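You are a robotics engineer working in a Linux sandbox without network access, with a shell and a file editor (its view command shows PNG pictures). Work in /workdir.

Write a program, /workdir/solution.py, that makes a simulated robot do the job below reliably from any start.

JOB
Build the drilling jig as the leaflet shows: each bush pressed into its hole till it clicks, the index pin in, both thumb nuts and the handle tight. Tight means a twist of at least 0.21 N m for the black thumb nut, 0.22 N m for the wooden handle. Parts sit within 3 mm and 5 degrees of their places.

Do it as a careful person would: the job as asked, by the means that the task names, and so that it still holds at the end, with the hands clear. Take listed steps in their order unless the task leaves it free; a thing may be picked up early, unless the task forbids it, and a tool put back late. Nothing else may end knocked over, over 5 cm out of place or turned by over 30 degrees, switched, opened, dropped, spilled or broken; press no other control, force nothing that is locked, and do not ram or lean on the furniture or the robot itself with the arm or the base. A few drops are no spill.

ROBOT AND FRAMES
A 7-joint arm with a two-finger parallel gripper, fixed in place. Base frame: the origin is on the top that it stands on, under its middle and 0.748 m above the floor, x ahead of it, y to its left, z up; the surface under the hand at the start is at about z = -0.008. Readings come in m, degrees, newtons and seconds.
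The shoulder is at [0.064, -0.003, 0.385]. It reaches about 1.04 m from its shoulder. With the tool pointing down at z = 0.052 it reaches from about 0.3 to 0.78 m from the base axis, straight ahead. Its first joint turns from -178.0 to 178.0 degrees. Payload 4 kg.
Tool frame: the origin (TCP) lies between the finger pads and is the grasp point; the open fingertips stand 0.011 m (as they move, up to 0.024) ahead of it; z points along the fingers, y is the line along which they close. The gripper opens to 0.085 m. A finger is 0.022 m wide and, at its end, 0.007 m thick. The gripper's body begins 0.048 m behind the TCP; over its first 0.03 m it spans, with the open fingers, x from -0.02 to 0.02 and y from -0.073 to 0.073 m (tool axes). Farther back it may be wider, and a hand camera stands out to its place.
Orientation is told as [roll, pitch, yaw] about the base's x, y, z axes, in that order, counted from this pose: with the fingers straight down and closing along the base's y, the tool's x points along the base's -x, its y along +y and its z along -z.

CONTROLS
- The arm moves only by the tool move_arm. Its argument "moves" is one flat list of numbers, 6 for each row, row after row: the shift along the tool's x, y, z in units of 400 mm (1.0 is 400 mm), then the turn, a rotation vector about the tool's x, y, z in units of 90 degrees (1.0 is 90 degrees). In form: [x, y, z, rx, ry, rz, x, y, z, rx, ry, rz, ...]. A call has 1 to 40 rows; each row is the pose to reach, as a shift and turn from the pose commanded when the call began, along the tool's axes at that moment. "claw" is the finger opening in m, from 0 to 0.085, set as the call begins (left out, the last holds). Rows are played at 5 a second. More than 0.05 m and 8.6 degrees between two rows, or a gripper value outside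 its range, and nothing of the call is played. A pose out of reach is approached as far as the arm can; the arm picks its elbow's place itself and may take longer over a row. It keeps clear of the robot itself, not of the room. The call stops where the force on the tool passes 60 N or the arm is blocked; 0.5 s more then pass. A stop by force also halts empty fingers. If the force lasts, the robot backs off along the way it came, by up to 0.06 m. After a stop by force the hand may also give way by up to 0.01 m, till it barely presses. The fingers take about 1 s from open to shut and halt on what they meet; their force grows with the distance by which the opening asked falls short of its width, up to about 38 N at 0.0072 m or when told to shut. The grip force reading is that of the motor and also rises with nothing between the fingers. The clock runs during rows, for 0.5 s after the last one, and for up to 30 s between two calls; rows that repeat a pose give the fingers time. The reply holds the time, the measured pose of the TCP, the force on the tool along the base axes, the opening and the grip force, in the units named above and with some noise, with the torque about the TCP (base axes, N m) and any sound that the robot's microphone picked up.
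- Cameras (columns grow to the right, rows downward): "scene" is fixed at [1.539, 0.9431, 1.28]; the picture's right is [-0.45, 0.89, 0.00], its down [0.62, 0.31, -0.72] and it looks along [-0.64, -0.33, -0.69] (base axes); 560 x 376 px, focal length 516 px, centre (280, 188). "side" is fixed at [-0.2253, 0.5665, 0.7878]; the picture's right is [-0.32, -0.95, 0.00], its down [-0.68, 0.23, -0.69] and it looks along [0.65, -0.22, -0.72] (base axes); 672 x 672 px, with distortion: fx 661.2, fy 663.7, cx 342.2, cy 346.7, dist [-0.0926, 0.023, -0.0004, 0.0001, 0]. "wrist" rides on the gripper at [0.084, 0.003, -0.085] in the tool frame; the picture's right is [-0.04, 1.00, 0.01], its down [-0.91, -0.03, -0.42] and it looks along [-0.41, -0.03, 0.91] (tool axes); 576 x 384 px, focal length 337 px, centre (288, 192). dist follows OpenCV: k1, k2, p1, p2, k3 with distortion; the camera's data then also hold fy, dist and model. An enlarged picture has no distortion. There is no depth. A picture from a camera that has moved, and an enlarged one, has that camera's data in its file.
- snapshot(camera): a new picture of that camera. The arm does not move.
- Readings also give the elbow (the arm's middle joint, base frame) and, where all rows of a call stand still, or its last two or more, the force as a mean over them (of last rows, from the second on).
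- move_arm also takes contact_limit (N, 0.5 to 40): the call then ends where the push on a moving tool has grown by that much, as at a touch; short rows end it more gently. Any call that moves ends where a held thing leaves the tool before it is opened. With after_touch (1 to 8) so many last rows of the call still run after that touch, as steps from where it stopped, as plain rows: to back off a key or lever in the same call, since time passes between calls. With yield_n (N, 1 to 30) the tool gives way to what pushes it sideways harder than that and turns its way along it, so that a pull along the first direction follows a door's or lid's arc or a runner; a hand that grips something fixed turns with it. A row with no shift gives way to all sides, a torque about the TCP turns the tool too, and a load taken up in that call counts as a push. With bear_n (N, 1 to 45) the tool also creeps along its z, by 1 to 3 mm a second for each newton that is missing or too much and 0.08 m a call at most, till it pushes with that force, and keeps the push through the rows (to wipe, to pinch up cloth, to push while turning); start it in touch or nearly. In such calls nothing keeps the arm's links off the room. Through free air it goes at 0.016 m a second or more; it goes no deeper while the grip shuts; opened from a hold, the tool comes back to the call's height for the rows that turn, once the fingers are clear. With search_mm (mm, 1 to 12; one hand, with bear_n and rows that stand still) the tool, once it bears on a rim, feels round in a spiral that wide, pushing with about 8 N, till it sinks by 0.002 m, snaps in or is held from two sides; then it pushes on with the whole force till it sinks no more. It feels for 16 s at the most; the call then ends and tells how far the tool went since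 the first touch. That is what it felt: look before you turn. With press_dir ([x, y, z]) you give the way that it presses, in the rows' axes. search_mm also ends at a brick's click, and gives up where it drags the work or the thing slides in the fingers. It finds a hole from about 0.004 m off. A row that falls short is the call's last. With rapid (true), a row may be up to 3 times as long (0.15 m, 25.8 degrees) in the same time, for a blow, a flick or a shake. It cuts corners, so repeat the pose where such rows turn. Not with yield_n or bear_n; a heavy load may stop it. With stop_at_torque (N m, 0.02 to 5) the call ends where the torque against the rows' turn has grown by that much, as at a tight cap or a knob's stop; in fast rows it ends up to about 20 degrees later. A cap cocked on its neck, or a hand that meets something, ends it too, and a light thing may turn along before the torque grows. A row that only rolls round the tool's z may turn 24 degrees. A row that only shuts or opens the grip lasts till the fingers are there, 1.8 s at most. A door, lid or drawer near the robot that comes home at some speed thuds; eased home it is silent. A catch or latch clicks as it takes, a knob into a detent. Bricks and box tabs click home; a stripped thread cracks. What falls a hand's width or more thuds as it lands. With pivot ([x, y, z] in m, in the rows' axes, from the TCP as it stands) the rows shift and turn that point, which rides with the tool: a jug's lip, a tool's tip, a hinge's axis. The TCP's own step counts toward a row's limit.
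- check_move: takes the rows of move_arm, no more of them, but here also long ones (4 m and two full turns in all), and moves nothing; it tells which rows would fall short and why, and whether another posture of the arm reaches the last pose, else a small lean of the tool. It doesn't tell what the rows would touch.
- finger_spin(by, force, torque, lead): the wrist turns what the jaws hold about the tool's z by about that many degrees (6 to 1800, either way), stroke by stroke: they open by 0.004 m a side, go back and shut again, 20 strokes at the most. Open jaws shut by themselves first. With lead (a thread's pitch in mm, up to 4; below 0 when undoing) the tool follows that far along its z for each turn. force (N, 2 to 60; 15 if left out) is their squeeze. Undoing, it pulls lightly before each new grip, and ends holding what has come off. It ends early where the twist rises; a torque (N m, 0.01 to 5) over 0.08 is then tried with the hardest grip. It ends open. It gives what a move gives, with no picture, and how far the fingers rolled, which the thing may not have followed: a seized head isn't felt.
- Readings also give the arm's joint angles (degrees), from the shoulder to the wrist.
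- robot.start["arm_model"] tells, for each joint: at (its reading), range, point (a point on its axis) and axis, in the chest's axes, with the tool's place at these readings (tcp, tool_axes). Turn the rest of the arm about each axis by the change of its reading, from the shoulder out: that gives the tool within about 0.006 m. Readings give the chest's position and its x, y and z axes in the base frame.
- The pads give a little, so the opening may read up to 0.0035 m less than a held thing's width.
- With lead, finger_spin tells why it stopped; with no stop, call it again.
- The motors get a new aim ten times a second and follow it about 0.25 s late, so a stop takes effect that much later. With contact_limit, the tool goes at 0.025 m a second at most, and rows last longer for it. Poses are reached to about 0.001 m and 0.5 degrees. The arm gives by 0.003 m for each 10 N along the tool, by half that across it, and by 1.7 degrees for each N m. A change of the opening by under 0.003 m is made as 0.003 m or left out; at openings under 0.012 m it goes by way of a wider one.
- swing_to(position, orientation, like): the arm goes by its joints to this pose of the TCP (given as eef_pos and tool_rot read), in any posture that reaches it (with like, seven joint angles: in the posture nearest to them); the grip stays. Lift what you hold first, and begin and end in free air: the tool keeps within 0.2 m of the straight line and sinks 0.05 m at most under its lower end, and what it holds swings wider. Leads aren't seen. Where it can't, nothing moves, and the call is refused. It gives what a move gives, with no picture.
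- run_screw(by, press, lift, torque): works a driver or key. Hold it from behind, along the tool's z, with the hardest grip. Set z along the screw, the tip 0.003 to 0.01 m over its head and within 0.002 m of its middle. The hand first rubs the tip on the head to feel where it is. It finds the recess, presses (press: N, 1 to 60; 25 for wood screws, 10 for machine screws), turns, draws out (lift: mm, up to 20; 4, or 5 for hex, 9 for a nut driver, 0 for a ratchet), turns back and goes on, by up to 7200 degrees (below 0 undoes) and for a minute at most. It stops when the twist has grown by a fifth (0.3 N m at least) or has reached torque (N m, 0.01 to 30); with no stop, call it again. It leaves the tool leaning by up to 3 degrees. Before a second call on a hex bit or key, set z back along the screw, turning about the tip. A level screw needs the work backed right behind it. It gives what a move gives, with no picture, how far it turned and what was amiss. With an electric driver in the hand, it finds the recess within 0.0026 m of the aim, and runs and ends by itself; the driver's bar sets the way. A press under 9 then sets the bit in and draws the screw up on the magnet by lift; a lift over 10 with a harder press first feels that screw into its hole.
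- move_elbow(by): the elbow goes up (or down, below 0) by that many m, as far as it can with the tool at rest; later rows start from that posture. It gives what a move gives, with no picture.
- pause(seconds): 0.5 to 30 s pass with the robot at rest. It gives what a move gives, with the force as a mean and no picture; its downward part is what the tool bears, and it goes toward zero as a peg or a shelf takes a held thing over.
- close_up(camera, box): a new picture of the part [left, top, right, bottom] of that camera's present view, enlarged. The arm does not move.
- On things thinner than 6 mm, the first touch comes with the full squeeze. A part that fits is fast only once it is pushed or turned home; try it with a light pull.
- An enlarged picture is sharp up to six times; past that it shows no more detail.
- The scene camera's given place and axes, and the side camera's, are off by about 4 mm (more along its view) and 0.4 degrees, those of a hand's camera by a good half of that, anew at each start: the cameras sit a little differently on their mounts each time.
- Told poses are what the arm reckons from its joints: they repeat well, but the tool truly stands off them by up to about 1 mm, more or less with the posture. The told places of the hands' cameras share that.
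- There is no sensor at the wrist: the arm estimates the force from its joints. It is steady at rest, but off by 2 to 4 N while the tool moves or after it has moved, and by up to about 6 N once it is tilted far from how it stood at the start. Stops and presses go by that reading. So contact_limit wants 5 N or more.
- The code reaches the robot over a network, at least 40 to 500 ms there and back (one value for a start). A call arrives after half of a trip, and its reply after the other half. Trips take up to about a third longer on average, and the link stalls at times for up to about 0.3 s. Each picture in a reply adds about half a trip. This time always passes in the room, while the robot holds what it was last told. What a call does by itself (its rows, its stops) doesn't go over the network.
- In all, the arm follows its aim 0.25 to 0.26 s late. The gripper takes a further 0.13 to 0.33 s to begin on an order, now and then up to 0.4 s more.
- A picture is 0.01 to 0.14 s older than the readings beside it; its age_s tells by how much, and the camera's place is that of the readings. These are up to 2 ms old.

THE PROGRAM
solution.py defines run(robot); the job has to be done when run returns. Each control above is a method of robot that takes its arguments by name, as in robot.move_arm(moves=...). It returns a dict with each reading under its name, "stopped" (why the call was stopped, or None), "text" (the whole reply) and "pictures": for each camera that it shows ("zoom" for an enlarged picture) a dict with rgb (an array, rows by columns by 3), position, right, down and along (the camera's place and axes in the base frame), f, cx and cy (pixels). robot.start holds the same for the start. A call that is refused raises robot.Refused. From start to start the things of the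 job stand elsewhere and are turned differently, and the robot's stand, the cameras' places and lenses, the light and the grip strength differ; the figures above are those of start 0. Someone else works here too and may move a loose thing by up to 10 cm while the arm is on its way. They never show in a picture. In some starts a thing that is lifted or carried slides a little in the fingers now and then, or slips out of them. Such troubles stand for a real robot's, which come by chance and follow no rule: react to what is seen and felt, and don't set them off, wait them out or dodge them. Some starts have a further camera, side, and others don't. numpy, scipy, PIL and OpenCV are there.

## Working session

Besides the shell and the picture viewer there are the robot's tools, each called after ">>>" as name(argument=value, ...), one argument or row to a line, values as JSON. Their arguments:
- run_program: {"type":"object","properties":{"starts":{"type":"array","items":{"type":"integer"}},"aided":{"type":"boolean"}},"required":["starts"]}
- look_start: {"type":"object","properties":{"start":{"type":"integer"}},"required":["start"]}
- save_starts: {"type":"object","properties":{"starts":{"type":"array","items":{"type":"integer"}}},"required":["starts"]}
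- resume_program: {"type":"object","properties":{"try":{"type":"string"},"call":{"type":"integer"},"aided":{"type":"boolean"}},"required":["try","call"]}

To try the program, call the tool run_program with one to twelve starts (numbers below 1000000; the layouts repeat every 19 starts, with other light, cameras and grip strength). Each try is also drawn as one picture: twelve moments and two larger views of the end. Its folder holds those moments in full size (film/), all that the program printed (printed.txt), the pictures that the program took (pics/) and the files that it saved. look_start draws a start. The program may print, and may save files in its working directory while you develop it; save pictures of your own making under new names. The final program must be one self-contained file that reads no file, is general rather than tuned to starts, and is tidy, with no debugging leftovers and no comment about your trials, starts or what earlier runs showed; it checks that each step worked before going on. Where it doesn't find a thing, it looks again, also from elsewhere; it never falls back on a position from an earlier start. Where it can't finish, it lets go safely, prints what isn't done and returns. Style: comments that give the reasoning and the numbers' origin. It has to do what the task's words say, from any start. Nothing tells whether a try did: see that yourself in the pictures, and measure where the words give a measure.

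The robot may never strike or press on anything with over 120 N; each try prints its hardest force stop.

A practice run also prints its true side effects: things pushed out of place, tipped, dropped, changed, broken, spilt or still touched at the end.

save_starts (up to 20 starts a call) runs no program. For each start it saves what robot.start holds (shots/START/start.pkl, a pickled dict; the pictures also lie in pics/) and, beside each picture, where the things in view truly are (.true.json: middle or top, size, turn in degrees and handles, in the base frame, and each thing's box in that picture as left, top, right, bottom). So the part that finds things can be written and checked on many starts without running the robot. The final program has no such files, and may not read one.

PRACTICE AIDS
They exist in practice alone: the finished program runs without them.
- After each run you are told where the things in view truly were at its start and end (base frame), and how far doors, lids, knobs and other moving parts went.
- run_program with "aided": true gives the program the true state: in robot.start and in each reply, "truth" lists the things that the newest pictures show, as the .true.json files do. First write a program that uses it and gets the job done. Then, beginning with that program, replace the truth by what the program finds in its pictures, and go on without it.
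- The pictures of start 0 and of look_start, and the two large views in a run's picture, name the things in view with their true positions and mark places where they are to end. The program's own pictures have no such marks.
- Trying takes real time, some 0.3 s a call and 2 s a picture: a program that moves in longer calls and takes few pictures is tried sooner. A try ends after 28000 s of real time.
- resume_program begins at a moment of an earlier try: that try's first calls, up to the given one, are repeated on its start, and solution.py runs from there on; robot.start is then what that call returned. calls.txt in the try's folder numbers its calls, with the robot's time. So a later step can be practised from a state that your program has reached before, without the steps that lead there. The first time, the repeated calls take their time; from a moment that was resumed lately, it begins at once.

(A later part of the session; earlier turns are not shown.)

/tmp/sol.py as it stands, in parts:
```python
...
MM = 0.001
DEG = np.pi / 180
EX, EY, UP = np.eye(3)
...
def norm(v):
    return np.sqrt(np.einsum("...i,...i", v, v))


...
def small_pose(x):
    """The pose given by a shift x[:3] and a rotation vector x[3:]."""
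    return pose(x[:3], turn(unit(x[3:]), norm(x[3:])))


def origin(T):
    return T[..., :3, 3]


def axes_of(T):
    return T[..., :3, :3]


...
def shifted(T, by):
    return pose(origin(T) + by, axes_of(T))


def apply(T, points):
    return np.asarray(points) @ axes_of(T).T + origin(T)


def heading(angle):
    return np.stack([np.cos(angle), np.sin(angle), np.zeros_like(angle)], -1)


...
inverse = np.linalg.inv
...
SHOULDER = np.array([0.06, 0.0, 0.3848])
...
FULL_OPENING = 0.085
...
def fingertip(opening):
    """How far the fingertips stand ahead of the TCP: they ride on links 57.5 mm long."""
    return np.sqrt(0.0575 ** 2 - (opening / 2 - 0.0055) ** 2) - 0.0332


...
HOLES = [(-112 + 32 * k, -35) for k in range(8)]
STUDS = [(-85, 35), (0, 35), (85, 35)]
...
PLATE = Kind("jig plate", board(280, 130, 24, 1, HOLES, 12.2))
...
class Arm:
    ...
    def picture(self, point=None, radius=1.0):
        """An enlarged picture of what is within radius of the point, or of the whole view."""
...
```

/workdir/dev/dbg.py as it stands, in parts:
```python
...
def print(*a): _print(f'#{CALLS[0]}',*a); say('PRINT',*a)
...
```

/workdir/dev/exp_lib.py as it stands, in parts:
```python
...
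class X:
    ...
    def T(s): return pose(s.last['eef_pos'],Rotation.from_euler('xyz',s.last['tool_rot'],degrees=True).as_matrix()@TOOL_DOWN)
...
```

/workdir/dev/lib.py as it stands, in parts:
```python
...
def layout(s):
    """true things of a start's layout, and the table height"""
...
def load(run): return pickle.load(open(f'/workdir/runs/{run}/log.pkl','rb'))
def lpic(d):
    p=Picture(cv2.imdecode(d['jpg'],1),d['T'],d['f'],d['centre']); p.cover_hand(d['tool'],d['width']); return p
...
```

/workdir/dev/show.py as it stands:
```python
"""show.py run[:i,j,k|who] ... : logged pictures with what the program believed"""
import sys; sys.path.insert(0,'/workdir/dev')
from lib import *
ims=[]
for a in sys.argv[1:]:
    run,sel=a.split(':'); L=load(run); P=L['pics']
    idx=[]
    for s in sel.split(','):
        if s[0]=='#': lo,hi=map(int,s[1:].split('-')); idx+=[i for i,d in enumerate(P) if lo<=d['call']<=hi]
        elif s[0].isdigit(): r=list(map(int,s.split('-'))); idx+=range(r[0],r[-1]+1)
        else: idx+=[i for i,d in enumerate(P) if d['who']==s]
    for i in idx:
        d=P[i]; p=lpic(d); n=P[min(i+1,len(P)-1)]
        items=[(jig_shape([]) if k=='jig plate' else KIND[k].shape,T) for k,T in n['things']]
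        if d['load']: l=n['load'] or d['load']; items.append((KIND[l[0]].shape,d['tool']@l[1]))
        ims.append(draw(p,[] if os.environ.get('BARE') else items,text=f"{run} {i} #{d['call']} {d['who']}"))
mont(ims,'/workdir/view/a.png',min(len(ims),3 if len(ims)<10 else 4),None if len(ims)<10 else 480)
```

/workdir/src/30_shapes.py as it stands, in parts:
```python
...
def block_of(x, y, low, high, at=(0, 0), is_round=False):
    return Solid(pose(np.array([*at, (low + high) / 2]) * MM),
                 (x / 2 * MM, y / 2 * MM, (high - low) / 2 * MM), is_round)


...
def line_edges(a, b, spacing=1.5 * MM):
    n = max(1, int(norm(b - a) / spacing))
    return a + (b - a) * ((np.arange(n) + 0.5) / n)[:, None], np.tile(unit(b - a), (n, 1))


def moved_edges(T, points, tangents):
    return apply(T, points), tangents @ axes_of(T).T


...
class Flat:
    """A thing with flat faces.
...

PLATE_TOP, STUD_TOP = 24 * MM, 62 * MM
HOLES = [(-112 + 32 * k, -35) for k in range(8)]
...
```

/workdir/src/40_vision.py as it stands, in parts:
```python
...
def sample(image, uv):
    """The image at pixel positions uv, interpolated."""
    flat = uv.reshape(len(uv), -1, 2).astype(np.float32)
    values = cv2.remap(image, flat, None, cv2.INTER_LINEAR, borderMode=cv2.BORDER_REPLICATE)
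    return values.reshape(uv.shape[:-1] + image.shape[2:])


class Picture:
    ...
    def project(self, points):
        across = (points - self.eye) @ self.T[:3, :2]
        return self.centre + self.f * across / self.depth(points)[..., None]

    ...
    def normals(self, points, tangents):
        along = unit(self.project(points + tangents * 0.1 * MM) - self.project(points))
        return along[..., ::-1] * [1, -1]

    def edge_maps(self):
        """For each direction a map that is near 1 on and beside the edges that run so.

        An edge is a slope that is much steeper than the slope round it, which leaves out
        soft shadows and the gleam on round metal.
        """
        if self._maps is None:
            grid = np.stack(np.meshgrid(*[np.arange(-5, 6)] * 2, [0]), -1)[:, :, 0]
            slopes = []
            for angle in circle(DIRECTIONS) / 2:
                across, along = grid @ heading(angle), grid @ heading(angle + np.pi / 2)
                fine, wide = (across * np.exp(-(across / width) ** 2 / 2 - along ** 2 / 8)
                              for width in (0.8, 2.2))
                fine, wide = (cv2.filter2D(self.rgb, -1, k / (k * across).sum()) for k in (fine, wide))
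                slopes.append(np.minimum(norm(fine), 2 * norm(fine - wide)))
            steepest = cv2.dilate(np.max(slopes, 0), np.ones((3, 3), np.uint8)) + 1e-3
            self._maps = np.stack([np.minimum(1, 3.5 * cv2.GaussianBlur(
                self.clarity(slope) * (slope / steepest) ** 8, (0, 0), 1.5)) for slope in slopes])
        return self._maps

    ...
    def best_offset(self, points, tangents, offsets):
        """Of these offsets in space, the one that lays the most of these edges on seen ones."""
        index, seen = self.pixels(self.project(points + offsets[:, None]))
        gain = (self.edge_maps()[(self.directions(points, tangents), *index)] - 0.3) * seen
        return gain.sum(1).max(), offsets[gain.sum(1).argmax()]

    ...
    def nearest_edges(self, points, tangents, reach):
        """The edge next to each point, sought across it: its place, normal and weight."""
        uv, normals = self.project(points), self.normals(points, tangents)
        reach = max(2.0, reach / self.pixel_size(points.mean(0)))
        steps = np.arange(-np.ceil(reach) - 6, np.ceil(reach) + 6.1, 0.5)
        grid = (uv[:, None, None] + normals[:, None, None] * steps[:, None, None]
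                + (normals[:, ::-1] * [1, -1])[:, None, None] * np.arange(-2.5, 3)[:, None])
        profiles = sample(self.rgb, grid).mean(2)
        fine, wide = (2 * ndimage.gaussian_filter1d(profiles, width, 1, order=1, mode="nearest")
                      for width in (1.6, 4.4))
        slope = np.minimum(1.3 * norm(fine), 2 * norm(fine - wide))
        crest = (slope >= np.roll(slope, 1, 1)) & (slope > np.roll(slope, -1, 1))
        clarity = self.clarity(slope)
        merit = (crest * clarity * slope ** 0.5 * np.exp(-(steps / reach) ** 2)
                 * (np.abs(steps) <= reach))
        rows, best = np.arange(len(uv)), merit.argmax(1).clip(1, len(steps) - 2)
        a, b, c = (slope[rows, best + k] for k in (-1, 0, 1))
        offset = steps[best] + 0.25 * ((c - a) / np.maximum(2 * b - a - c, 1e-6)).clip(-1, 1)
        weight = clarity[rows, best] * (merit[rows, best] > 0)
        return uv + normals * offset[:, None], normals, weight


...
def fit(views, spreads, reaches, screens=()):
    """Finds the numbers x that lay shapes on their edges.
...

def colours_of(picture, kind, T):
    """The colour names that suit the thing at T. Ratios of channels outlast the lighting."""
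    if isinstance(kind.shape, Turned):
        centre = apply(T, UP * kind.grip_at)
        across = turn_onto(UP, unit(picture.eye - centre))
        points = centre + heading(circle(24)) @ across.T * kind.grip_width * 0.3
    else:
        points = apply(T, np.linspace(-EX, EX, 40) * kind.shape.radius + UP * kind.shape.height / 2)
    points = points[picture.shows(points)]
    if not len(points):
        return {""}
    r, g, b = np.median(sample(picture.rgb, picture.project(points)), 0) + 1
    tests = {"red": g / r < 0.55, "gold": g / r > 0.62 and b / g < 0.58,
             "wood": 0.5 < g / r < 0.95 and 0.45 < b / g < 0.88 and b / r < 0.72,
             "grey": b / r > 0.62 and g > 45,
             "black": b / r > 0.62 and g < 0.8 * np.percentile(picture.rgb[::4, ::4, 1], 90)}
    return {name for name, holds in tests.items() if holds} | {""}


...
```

View /workdir/start0/pics/000_side.png

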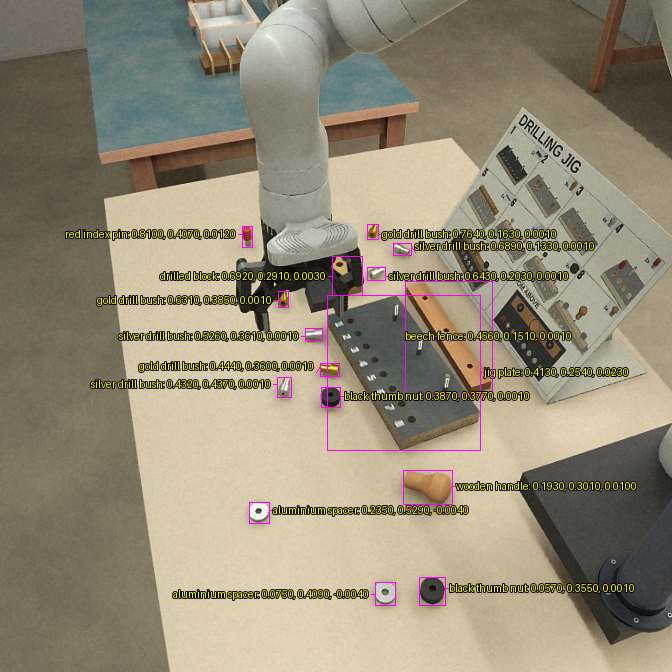

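```bash
cd /workdir && cat dev/plan_view.py dev/truth.py dev/mont.py; ls runs runs/011_start3 view; python dev/show.py 011_start3:calibrate,read_leaflet
```

```text
import sys; sys.path.insert(0,'/workdir/dev')
from truth import *
from mont import mont
import cv2
col={'jig':(90,90,90),'red':(0,0,255),'bee':(60,130,200),'alu':(200,150,150),'gol':(0,190,220),'sil':(150,150,150),'bla':(0,0,0),'woo':(30,90,160),'dri':(100,180,220),'lea':(0,160,0)}
def pv(s):
    im=np.full((400,330,3),255,np.uint8)
    P=lambda x,y:(int(80+x*220),int(200-y*220))
    for r in (.25,.72): cv2.circle(im,P(.06,0),int(r*220),(220,200,200),1)
    cv2.circle(im,P(0,0),22,(0,0,0),1)
    for t in truth(s):
        a=np.radians(t['yaw']);R=np.array([[np.cos(a),-np.sin(a)],[np.sin(a),np.cos(a)]])
        c=np.array([[1,1],[1,-1],[-1,-1],[-1,1]])*np.array(t['size'][:2])/2@R.T+t['centre'][:2]
        k=t['name'][:3]
        pts=np.array([P(*p) for p in c])
        cv2.polylines(im,[pts],True,col[k],2) if k in('jig','lea','dri') else cv2.fillPoly(im,[pts],col[k])
        if k=='jig':
            for x in(-.09,0,.09): cv2.circle(im,P(*(R@[x,.03]+t['centre'][:2])),2,(0,0,0),-1)
    cv2.putText(im,f'{s} ({s%19})',(5,20),0,.6,(0,0,0),2)
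    cv2.rectangle(im,(0,0),(329,399),(0,0,0))
    return im
if __name__=='__main__':
    mont([pv(int(s)) for s in sys.argv[1:]],'/workdir/view/a.png',6)
import json,glob,pickle,numpy as np
def truth(s):
    T={}
    for f in glob.glob(f'/workdir/shots/{s}/pics/*.true.json'):
        for t in json.load(open(f))['things']:
            T[(t['name'],tuple(t['centre']))]=t
    return list(T.values())
import sys, cv2, numpy as np
def mont(files, out, cols=3, w=None):
    ims=[cv2.imread(f) if isinstance(f,str) else f for f in files]
    if w: ims=[cv2.resize(i,(w,int(i.shape[0]*w/i.shape[1])),interpolation=cv2.INTER_AREA if w<i.shape[1] else cv2.INTER_CUBIC) for i in ims]
    H=max(i.shape[0] for i in ims); W=max(i.shape[1] for i in ims)
    rows=(len(ims)+cols-1)//cols
    M=np.zeros((rows*H,cols*W,3),np.uint8)
    for k,i in enumerate(ims):
        M[k//cols*H:k//cols*H+i.shape[0],k%cols*W:k%cols*W+i.shape[1]]=i
        if isinstance(files[k],str): cv2.putText(M,files[k][-28:],(k%cols*W+3,k//cols*H+12),0,0.4,(0,255,255),1)
    cv2.imwrite(out,M)
if __name__=='__main__':
    mont(sys.argv[4:],sys.argv[1],int(sys.argv[2]),int(sys.argv[3]) or None)
runs:
002_start1
004_start1
005_start1
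006_start1
007_start0
008_start0
009_start0
010_start0
010_start18
011_start1005
011_start1006
011_start11
011_start12
011_start2
011_start3
011_start4
011_start6

runs/011_start3:
calls.txt
film
film.png
log.pkl
log.txt
pics
printed.txt
solution.py

view:
a.png
b.png
```

View /workdir/view/a.png

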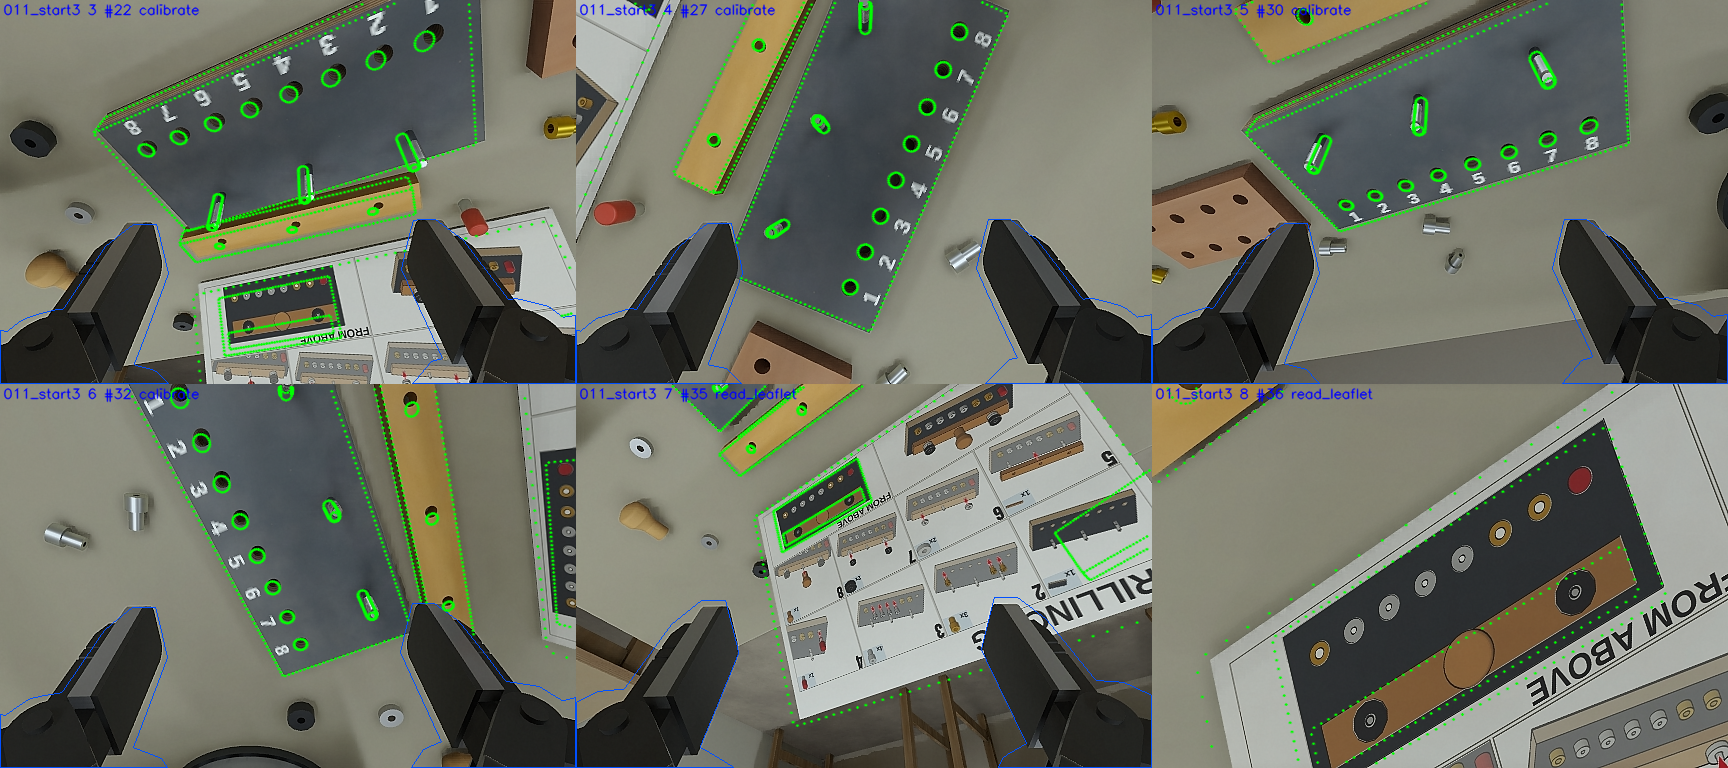

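```bash
cd /workdir && ls shots | tr '\n' ' '; cat runs/011_start3/log.txt | head -60; head -30 runs/011_start3/calls.txt
```

```text
0 1 10 1000 1001 1002 1003 1004 1005 1006 11 12 13 14 15 16 17 18 19 2 20 23 24 3 31 38 39 4 42 43 5 50 57 6 69 7 8 9     3.0 #3    view([ 205.6 -478.3    0. ], 0.56, (10, 0, 20))
    5.0 #5    find_flat(pic0, leaflet, Flat, 0, arr(70, 2, 2), -) = ([ 380.7 -341.1    5.8] t0.0 y-175.8, 0.8515, 0.8964) [0.7s]
    5.0 #5    find_flat(pic0, jig plate, Assembly, 0, arr(70, 2, 2), -) = ([ 360.7 -151.1   -3.1] t0.0 y-173.3, 0.8885, 0.6108) [0.7s]
    5.0 #5    find_flat(pic0, fence, Flat, 0, arr(70, 2, 2), -) = ([ 297.2 -366.6    0.5] t0.0 y-175.7, 0.9324, 0.2624) [0.5s]
    5.0 #5    find_flat(pic0, drilled block, Flat, 0, arr(70, 2, 2), -) = ([ 257.1 -392.1   44.1] t90.0 y94.7, 0.7128, 0.5797) [0.4s]
    5.0 #5    view([ 284.1 -736.7    0. ], 0.56, (10, 0, 20))
   14.3 #8    find_flat(pic1, drilled block, Flat, 0, arr(70, 2, 2), -) = ([ 642.9 -588.8   47. ] t90.0 y-70.8, 0.7844, 0.8392) [0.5s]
   14.3 #8    view([ 129.9 -229.6    0. ], 0.56, (10, 0, 20))
   21.2 #11   find_flat(pic2, fence, Flat, 0, arr(70, 2, 2), -) = ([ 332.7 -265.3   -8. ] t0.0 y-177.0, 0.9903, 0.9583) [0.8s]
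   21.2 #11   calibrate()
   38.0 #17       . move_arm {'contact_limit': 6.0} [ 360.9 -151.2   38.5] F [-0.5, 2.5, 1.2] Tz 0.13 w 0.0 stopped in row 22: the force on the tool changed by as much as was ask 
   41.4 #19    view([ 360.7 -151.1   20.9], 0.27, (35, 25, 15), [-1453.7 -1853.7 -1053.7], <jig plate [ 360.7 -151.1   -9.5] t0.0 y-173.3>)
   47.1 #22    view([ 360.7 -151.1   20.9], 0.27, (-5, 5, 15), [ 117.1 -282.9  517.1], <jig plate [ 360.7 -151.1   -9.5] t0.0 y-173.3>)
   61.5 #27    view([ 360.7 -151.1   20.9], 0.27, (35, 25, 15), [1687.9 1287.9 2087.9], <jig plate [ 360.7 -151.1   -9.5] t0.0 y-173.3>)
   68.9 #30    view([ 360.7 -151.1   20.9], 0.27, (-5, 5, 15), [3258.7 2858.7 3658.7], <jig plate [ 360.7 -151.1   -9.5] t0.0 y-173.3>)
   72.7 #32   read_leaflet()
   72.7 #32    view([ 344.5 -393.9   96.4], 0.42, (35, 25, 15, 5), [-137. -120. -103.  -86.  -69.  -51.  -34.], <leaflet [ 380.7 -341.1    5.8] t0.0 y-175.8>)
   79.2 #36   !! read_leaflet the leaflet could not be read
   79.2 #36   PRINT the leaflet could not be read
   79.2 #36   view([ 563.7 -151.7   -9.5], 0.42, (20, 30, 10, -15))
   81.8 #54   view([425.5  38.5  -9.5], 0.42, (20, 30, 10, -15))
   90.8 #72   view([201.9 -34.1  -9.5], 0.42, (20, 30, 10, -15))
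  103.3 #85   view([ 201.9 -269.2   -9.5], 0.42, (20, 30, 10, -15))
  112.5 #100  view([ 425.5 -341.9   -9.5], 0.42, (20, 30, 10, -15))
  123.1 #103  find_flat(pic67, fence, Flat, -0.009549, arr(70, 2, 2), -) = ([ 336.8 -262.7  -10. ] t0.0 y-176.8, 0.9823, 1) [0.6s]
  123.1 #110  view([ 117.9 -200.6    2.5], 0.22, (35, 25, 15))
  132.2 #114  view([  30.9 -271.6    2.5], 0.22, (35, 25, 15))
  134.6 #117  view([  75.1 -355.     2.5], 0.22, (35, 25, 15))
  137.2 #120  view([ 112.  -438.4    2.5], 0.22, (35, 25, 15))
  141.2 #124  view([ 507.6 -294.7    2.5], 0.22, (35, 25, 15))
  152.5 #130  view([ 583.1 -215.9    2.5], 0.22, (35, 25, 15))
  155.4 #133  view([756.8 -98.    2.5], 0.22, (35, 25, 15))
  162.2 #137  view([779.4 -38.9   2.5], 0.22, (35, 25, 15))
  164.1 #140  view([669.4  41.7   2.5], 0.22, (35, 25, 15))
  168.3 #143  view([526.1 -26.7   2.5], 0.22, (35, 25, 15))
  171.8 #146  view([403.8 -29.7   2.5], 0.22, (35, 25, 15))
  174.8 #149  view([394.3  36.4   2.5], 0.22, (35, 25, 15))
  177.0 #152  view([ 151.9 -102.4    2.5], 0.22, (35, 25, 15))
  177.0 #152  !! view the arm cannot get there
  177.0 #152  camera error [0.41 1.92 4.36] [-0.06 -0.27 -0.22] table -9.549405438312508
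  177.0 #152     leaflet [ 387.6 -340.3  135.9] [ 387.6 -340.3    2.9] t0.0 y-177.3
  177.0 #152     jig plate [ 363.7 -151.7    2.5] [ 363.7 -151.7   -9.5] t0.0 y-173.1
  177.0 #152     drilled block [ 646.5 -599.2   47. ] [ 642.9 -588.8   47. ] t90.0 y-70.8
  177.0 #152     fence [ 336.8 -262.7   -1. ] [ 336.8 -262.7  -10. ] t0.0 y-176.8
  177.0 #152  PRINT real 105 cpu 13 pics 99
1 1.2 s pause
2 1.4 s snapshot
3 3.0 s move_arm
4 5.0 s swing_to
5 5.2 s close_up
6 11.1 s swing_to
7 14.3 s swing_to
8 14.5 s close_up
9 18.5 s swing_to
10 21.2 s swing_to
11 21.4 s close_up
12 24.8 s move_arm
13 26.2 s swing_to
14 28.9 s swing_to
15 31.5 s swing_to
16 32.8 s swing_to
17 38.0 s move_arm
18 39.3 s move_arm
19 41.4 s move_arm
20 44.3 s swing_to
21 47.1 s swing_to
22 47.3 s close_up
23 51.0 s swing_to
24 54.5 s swing_to
25 58.0 s swing_to
26 61.5 s swing_to
27 61.7 s close_up
28 65.5 s swing_to
29 68.9 s swing_to
30 69.2 s close_up
```

```bash
cd /workdir && python - <<'E'
import re
def sub(f,a,b):
    s=open(f).read(); assert s.count(a)==1,(f,a,s.count(a)); open(f,'w').write(s.replace(a,b))
open('dev/ed.py','w').write('''def sub(f,a,b):
    f='/workdir/'+f; s=open(f).read(); assert s.count(a)==1,(f,a[:60],s.count(a)); open(f,'w').write(s.replace(a,b))
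def between(f,a,z,b):
    """replace from a up to (not including) z; z=None: to the end"""
    f='/workdir/'+f; s=open(f).read(); assert s.count(a)==1,(f,a[:60],s.count(a)); i=s.index(a); j=len(s) if z is None else s.index(z,i+1); open(f,'w').write(s[:i]+b+s[j:])
''')
sub('src/30_shapes.py','''PLATE_TOP, STUD_TOP =''','''def open_fingers():
    """The edges that the hand camera sees on the open fingers, in the tool's frame."""
    lines = np.array([((-11, 0.07, -6), (-11, 0.07, -34)), ((-6, 0, 0), (6, 0, 0)),
                      ((11, 2, -3.3), (11, 5.5, -3.3)), ((11, 1.47, -5), (11, 1.47, -34)),
                      ((11, 6.6, -14), (11, 6.6, -34)), ((11, 2.5, -37.3), (11, 6, -37.3))])
    lines = lines * MM + [0, FULL_OPENING / 2, fingertip(FULL_OPENING)]
    return Flat([(line_edges(*line * [1, side, 1], 0.8 * MM), EX, EX)
                 for line in lines for side in (-1, 1)], [block_of(22, 100, 0, 11)], [])


PLATE_TOP, STUD_TOP =''')
sub('src/40_vision.py','''def colours_of(''','''def grid(*ranges):
    return np.stack(np.meshgrid(*ranges), -1).reshape(-1, len(ranges))


def camera_error(picture, tool):
    """How the hand camera truly sits against its told pose, from where it sees the fingers.

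    The task gives that error as a good half of 4 mm (more along the view) and 0.4 degrees.
    """
    fingers, across = open_fingers(), np.arange(-6, 6.1, 0.6) * MM
    offsets = grid(across, across, across[::2] * 1.7) @ axes_of(picture.T).T
    offset = picture.best_offset(*moved_edges(tool, fingers.points, fingers.tangents), offsets)[1]
    rough = inverse(picture.T) @ shifted(picture.T, -offset)

    def place(x):
        return picture.T @ inverse(picture.T @ rough @ small_pose(x)) @ tool

    x, share = fit([(picture, fingers, place)], [2 * MM] * 3 + [0.15 * DEG] * 3, [0.8 * MM] * 3)
    return rough @ small_pose(x), share


def colours_of(''')
sub('src/40_vision.py','''            grid = np.stack(np.meshgrid(*[np.arange(-5, 6)] * 2, [0]), -1)[:, :, 0]
''','''            patch = grid(range(-5, 6), range(-5, 6), [0]).reshape(11, 11, 3)
''')
sub('src/40_vision.py','across, along = grid @ heading(angle), grid @ heading(angle + np.pi / 2)','across, along = patch @ heading(angle), patch @ heading(angle + np.pi / 2)')
sub('src/40_vision.py','''        grid = (uv[:, None, None] + normals[:, None, None] * steps[:, None, None]
                + (normals[:, ::-1] * [1, -1])[:, None, None] * np.arange(-2.5, 3)[:, None])
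        profiles = sample(self.rgb, grid).mean(2)''','''        strips = (uv[:, None, None] + normals[:, None, None] * steps[:, None, None]
                  + (normals[:, ::-1] * [1, -1])[:, None, None] * np.arange(-2.5, 3)[:, None])
        profiles = sample(self.rgb, strips).mean(2)''')
E
cat > /tmp/t.py <<'E'
import sys; sys.path.insert(0,'/workdir/dev')
from lib import *
for run in sorted(glob.glob('runs/01[01]*')):
    L=load(run[5:]); R=[]; tint=[]
    for d in L['pics']:
        if d['point'] is not None or d['width']<.08: continue
        p=lpic(d); p.covered[:]=0; p.T=p.T@inverse(d['err'])
        if not R: M=np.median([inverse(e['tool'])@e['T']@inverse(e['err']) for e in L['pics'] if e['point'] is None],0)
        tool=p.T@inverse(M)
        t=time.time(); e,s=camera_error(p,tool); t=time.time()-t
        R.append(np.r_[origin(e)*1e3,Rotation.from_matrix(axes_of(e)).as_rotvec()/DEG,s])
        p.T=p.T@e
        pts=np.array([(11,sd*(42.5+4),fingertip(.085)*1e3-z) for sd in(-1,1) for z in range(16,33)])*MM
        c=sample(p.rgb,p.project(apply(tool,pts))).mean(0); tint.append([c[0]/c[1],c[2]/c[1],c[1]])
        if len(R)>9: break
    d=[d for d in L['pics'] if d['who']=='read_leaflet']
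    paper=np.percentile(lpic(d[-1]).rgb,85,(0,1)) if d else np.ones(3)
    R=np.array(R); print(run[9:],R.mean(0).round(2),R.std(0).round(2),R[:,6].min().round(2),f'{t:.1f}s','tint',np.mean(tint,0).round(2),np.std(tint,0).round(2),(paper/paper[1]).round(2)[[0,2]])
E
python /tmp/t.py
```

```text
start0 [-0.69  0.1  -2.24  0.01 -0.02 -0.1   0.99] [0.03 0.01 0.04 0.01 0.01 0.01 0.01] 0.97 0.3s tint [ 1.1   0.96 93.47] [ 0.02  0.03 13.75] [1.13 0.96]
start18 [-1.65 -0.61 -3.56  0.04 -0.08 -0.08  1.  ] [0.02 0.02 0.07 0.01 0.01 0.01 0.01] 0.99 0.3s tint [ 0.99  0.94 97.77] [ 0.02  0.03 13.77] [0.99 0.95]
start1005 [-0.61  0.82  0.03 -0.04 -0.03  0.01  1.  ] [0.02 0.02 0.04 0.01 0.01 0.01 0.  ] 0.99 0.3s tint [ 1.07  0.82 86.33] [ 0.02  0.03 13.39] [1.11 0.83]
start1006 [-2.67  0.85  3.27 -0.03 -0.04  0.01  1.  ] [0.02 0.01 0.03 0.01 0.01 0.02 0.  ] 0.99 0.3s tint [  0.98   0.96 100.95] [0.01 0.04 5.9 ] [1. 1.]
start11 [-3.11 -1.41  1.23 -0.02 -0.02 -0.05  0.99] [0.03 0.01 0.04 0.01 0.02 0.02 0.01] 0.98 0.3s tint [  1.09   0.9  107.14] [ 0.02  0.04 18.98] [1.06 0.95]
start12 [ 0.17 -2.49  3.11  0.03 -0.    0.01  1.  ] [0.02 0.03 0.09 0.01 0.01 0.01 0.  ] 1.0 0.3s tint [ 1.13  0.95 68.58] [0.03 0.04 8.99] [1.12 0.95]
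start2 [-1.63  3.    0.7  -0.03 -0.03 -0.01  0.99] [0.02 0.01 0.06 0.01 0.01 0.01 0.03] 0.9 0.3s tint [ 1.12  0.9  84.61] [ 0.02  0.03 11.06] [1.1  0.91]
start3 [-0.03  2.4   4.41 -0.   -0.15 -0.29  1.  ] [0.01 0.01 0.07 0.01 0.01 0.01 0.  ] 1.0 0.3s tint [ 0.99  0.96 86.58] [0.02 0.03 9.2 ] [0.98 0.97]
start4 [-2.31  0.71  5.88 -0.04  0.01  0.01  1.  ] [0.03 0.02 0.06 0.01 0.01 0.01 0.  ] 0.99 0.3s tint [ 0.97  0.98 80.18] [0.01 0.03 8.43] [0.98 0.97]
start6 [-1.31  1.64  5.25 -0.05  0.06  0.18  1.  ] [0.03 0.02 0.11 0.01 0.02 0.01 0.  ] 1.0 0.3s tint [ 0.92  1.   97.08] [ 0.02  0.04 17.96] [0.93 1.01]
```

```bash
cd /workdir && cat > /tmp/t.py <<'E'
import sys; sys.path.insert(0,'/workdir/dev')
from lib import *
for s in range(19):
    th,table=layout(s); P=[t for t in th if t.kind is PLATE][0].T
    st=apply(P,np.pad(np.array(STUDS),((0,0),(0,1)))*MM); ho=apply(P,np.pad(np.array(HOLES),((0,0),(0,1)))*MM)
    print(s,len(th),norm((st-SHOULDER)[:,:2]).round(3),norm((ho-SHOULDER)[[0,-1],:2]).round(3))
E
python /tmp/t.py; python dev/plan_view.py $(seq 0 17); grep -n spin runs/00[4-9]*/calls.txt | head; grep -h -i "spin\|stroke" runs/00[4-9]*/printed.txt | cut -c1-420 | head -12
```

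```text
0 17 [0.494 0.418 0.345] [0.549 0.369]
1 17 [0.402 0.481 0.562] [0.413 0.611]
2 16 [0.473 0.545 0.62 ] [0.496 0.677]
3 16 [0.43  0.36  0.298] [0.424 0.23 ]
4 17 [0.598 0.526 0.457] [0.593 0.394]
5 17 [0.553 0.472 0.394] [0.602 0.406]
6 16 [0.353 0.427 0.504] [0.375 0.558]
7 16 [0.356 0.429 0.506] [0.381 0.561]
8 16 [0.557 0.579 0.612] [0.484 0.565]
9 16 [0.648 0.569 0.491] [0.699 0.503]
10 16 [0.386 0.464 0.543] [0.401 0.594]
11 16 [0.653 0.579 0.508] [0.649 0.447]
12 17 [0.656 0.701 0.754] [0.582 0.722]
13 16 [0.349 0.429 0.511] [0.359 0.558]
14 16 [0.532 0.455 0.381] [0.586 0.402]
15 16 [0.313 0.37  0.436] [0.359 0.5  ]
16 17 [0.603 0.541 0.487] [0.67  0.531]
17 16 [0.478 0.535 0.598] [0.407 0.58 ]
18 17 [0.422 0.499 0.579] [0.436 0.63 ]
runs/008_start0/calls.txt:43:43 79.1 s finger_spin
runs/008_start0/calls.txt:45:45 113.1 s finger_spin
runs/008_start0/calls.txt:46:46 179.1 s finger_spin
runs/008_start0/calls.txt:47:47 248.1 s finger_spin
runs/009_start0/calls.txt:43:43 79.1 s finger_spin
runs/009_start0/calls.txt:45:45 113.1 s finger_spin
runs/009_start0/calls.txt:46:46 179.1 s finger_spin
runs/009_start0/calls.txt:47:47 248.1 s finger_spin
runs/009_start0/calls.txt:49:49 260.6 s finger_spin
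runs/009_start0/calls.txt:51:51 273.0 s finger_spin
spin 16 t 79.1 p [-0.66  0.64 -6.5 ] F [-1.7, -0.1, -0.2] Tz 0.1 w 0.042 0.1  {'fingers rolled': 360.0, 'strokes': 3}
strokes: 3
spin 22 t 113.1 p [-1.36  1.14 -7.9 ] F [-2.1, -1.9, -1.9] Tz -0.03 w 0.042 0.1  {'fingers rolled': 360.0, 'strokes': 4}
spin 46 t 179.1 p [ -0.56   0.34 -10.  ] F [-2.0, -0.7, -2.3] Tz -0.01 w 0.042 0.2  {'fingers rolled': 830.0, 'strokes': 6}
spin 42 t 248.1 p [ -0.76   0.24 -12.2 ] F [-1.0, -0.4, -1.7] Tz 0.08 w 0.042 0.1 the twist at the wrist rose to the torque asked for {'fingers rolled': 606.0, 'strokes': 6}
start t 248.1 p [329.7 214.1  70.9] F [-1.0, -0.4, -1.7] Tz 0.08 w 0.042 0.1 the twist at the wrist rose to the torque asked for {'fingers rolled': 606.0, 'strokes': 6}
spin 0.26 t 260.6 p [-0.1  0.   0. ] F [-0.2, 0.0, -0.7] Tz 0.12 w 0.042 0.0 the twist at the wrist rose to the torque asked for {'fingers rolled': 2.0, 'strokes': 2}
spin 0.35 t 273.0 p [-0.2  0.3  0. ] F [-0.7, 0.0, -1.7] Tz 0.04 w 0.042 0.0 the twist at the wrist rose to the torque asked for {'fingers rolled': 2.0, 'strokes': 2}
spin 0.50 t 285.7 p [ 0.3 -0.1  0.1] F [-0.8, -2.0, -1.5] Tz 0.17 w 0.042 0.1 the twist at the wrist rose to the torque asked for {'fingers rolled': 1.0, 'strokes': 2}
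spin 31 t 405.6 p [-0.94  0.51 -1.84] F [-0.9, -0.5, -1.8] Tz 0.16 w 0.0567 0.0  {'fingers rolled': 720.0, 'strokes': 5}
spin 31 t 458.7 p [-1.24  1.11 -4.04] F [-1.2, -0.9, -1.2] Tz 0.0 w 0.0567 0.1  {'fingers rolled': 720.0, 'strokes': 5}
spin 40 t 530.1 p [-0.34  0.91 -5.24] F [-2.4, -0.8, -2.6] Tz 0.12 w 0.0565 0.2 the twist at the wrist rose to the torque asked for {'fingers rolled': 680.0, 'strokes': 6}
```

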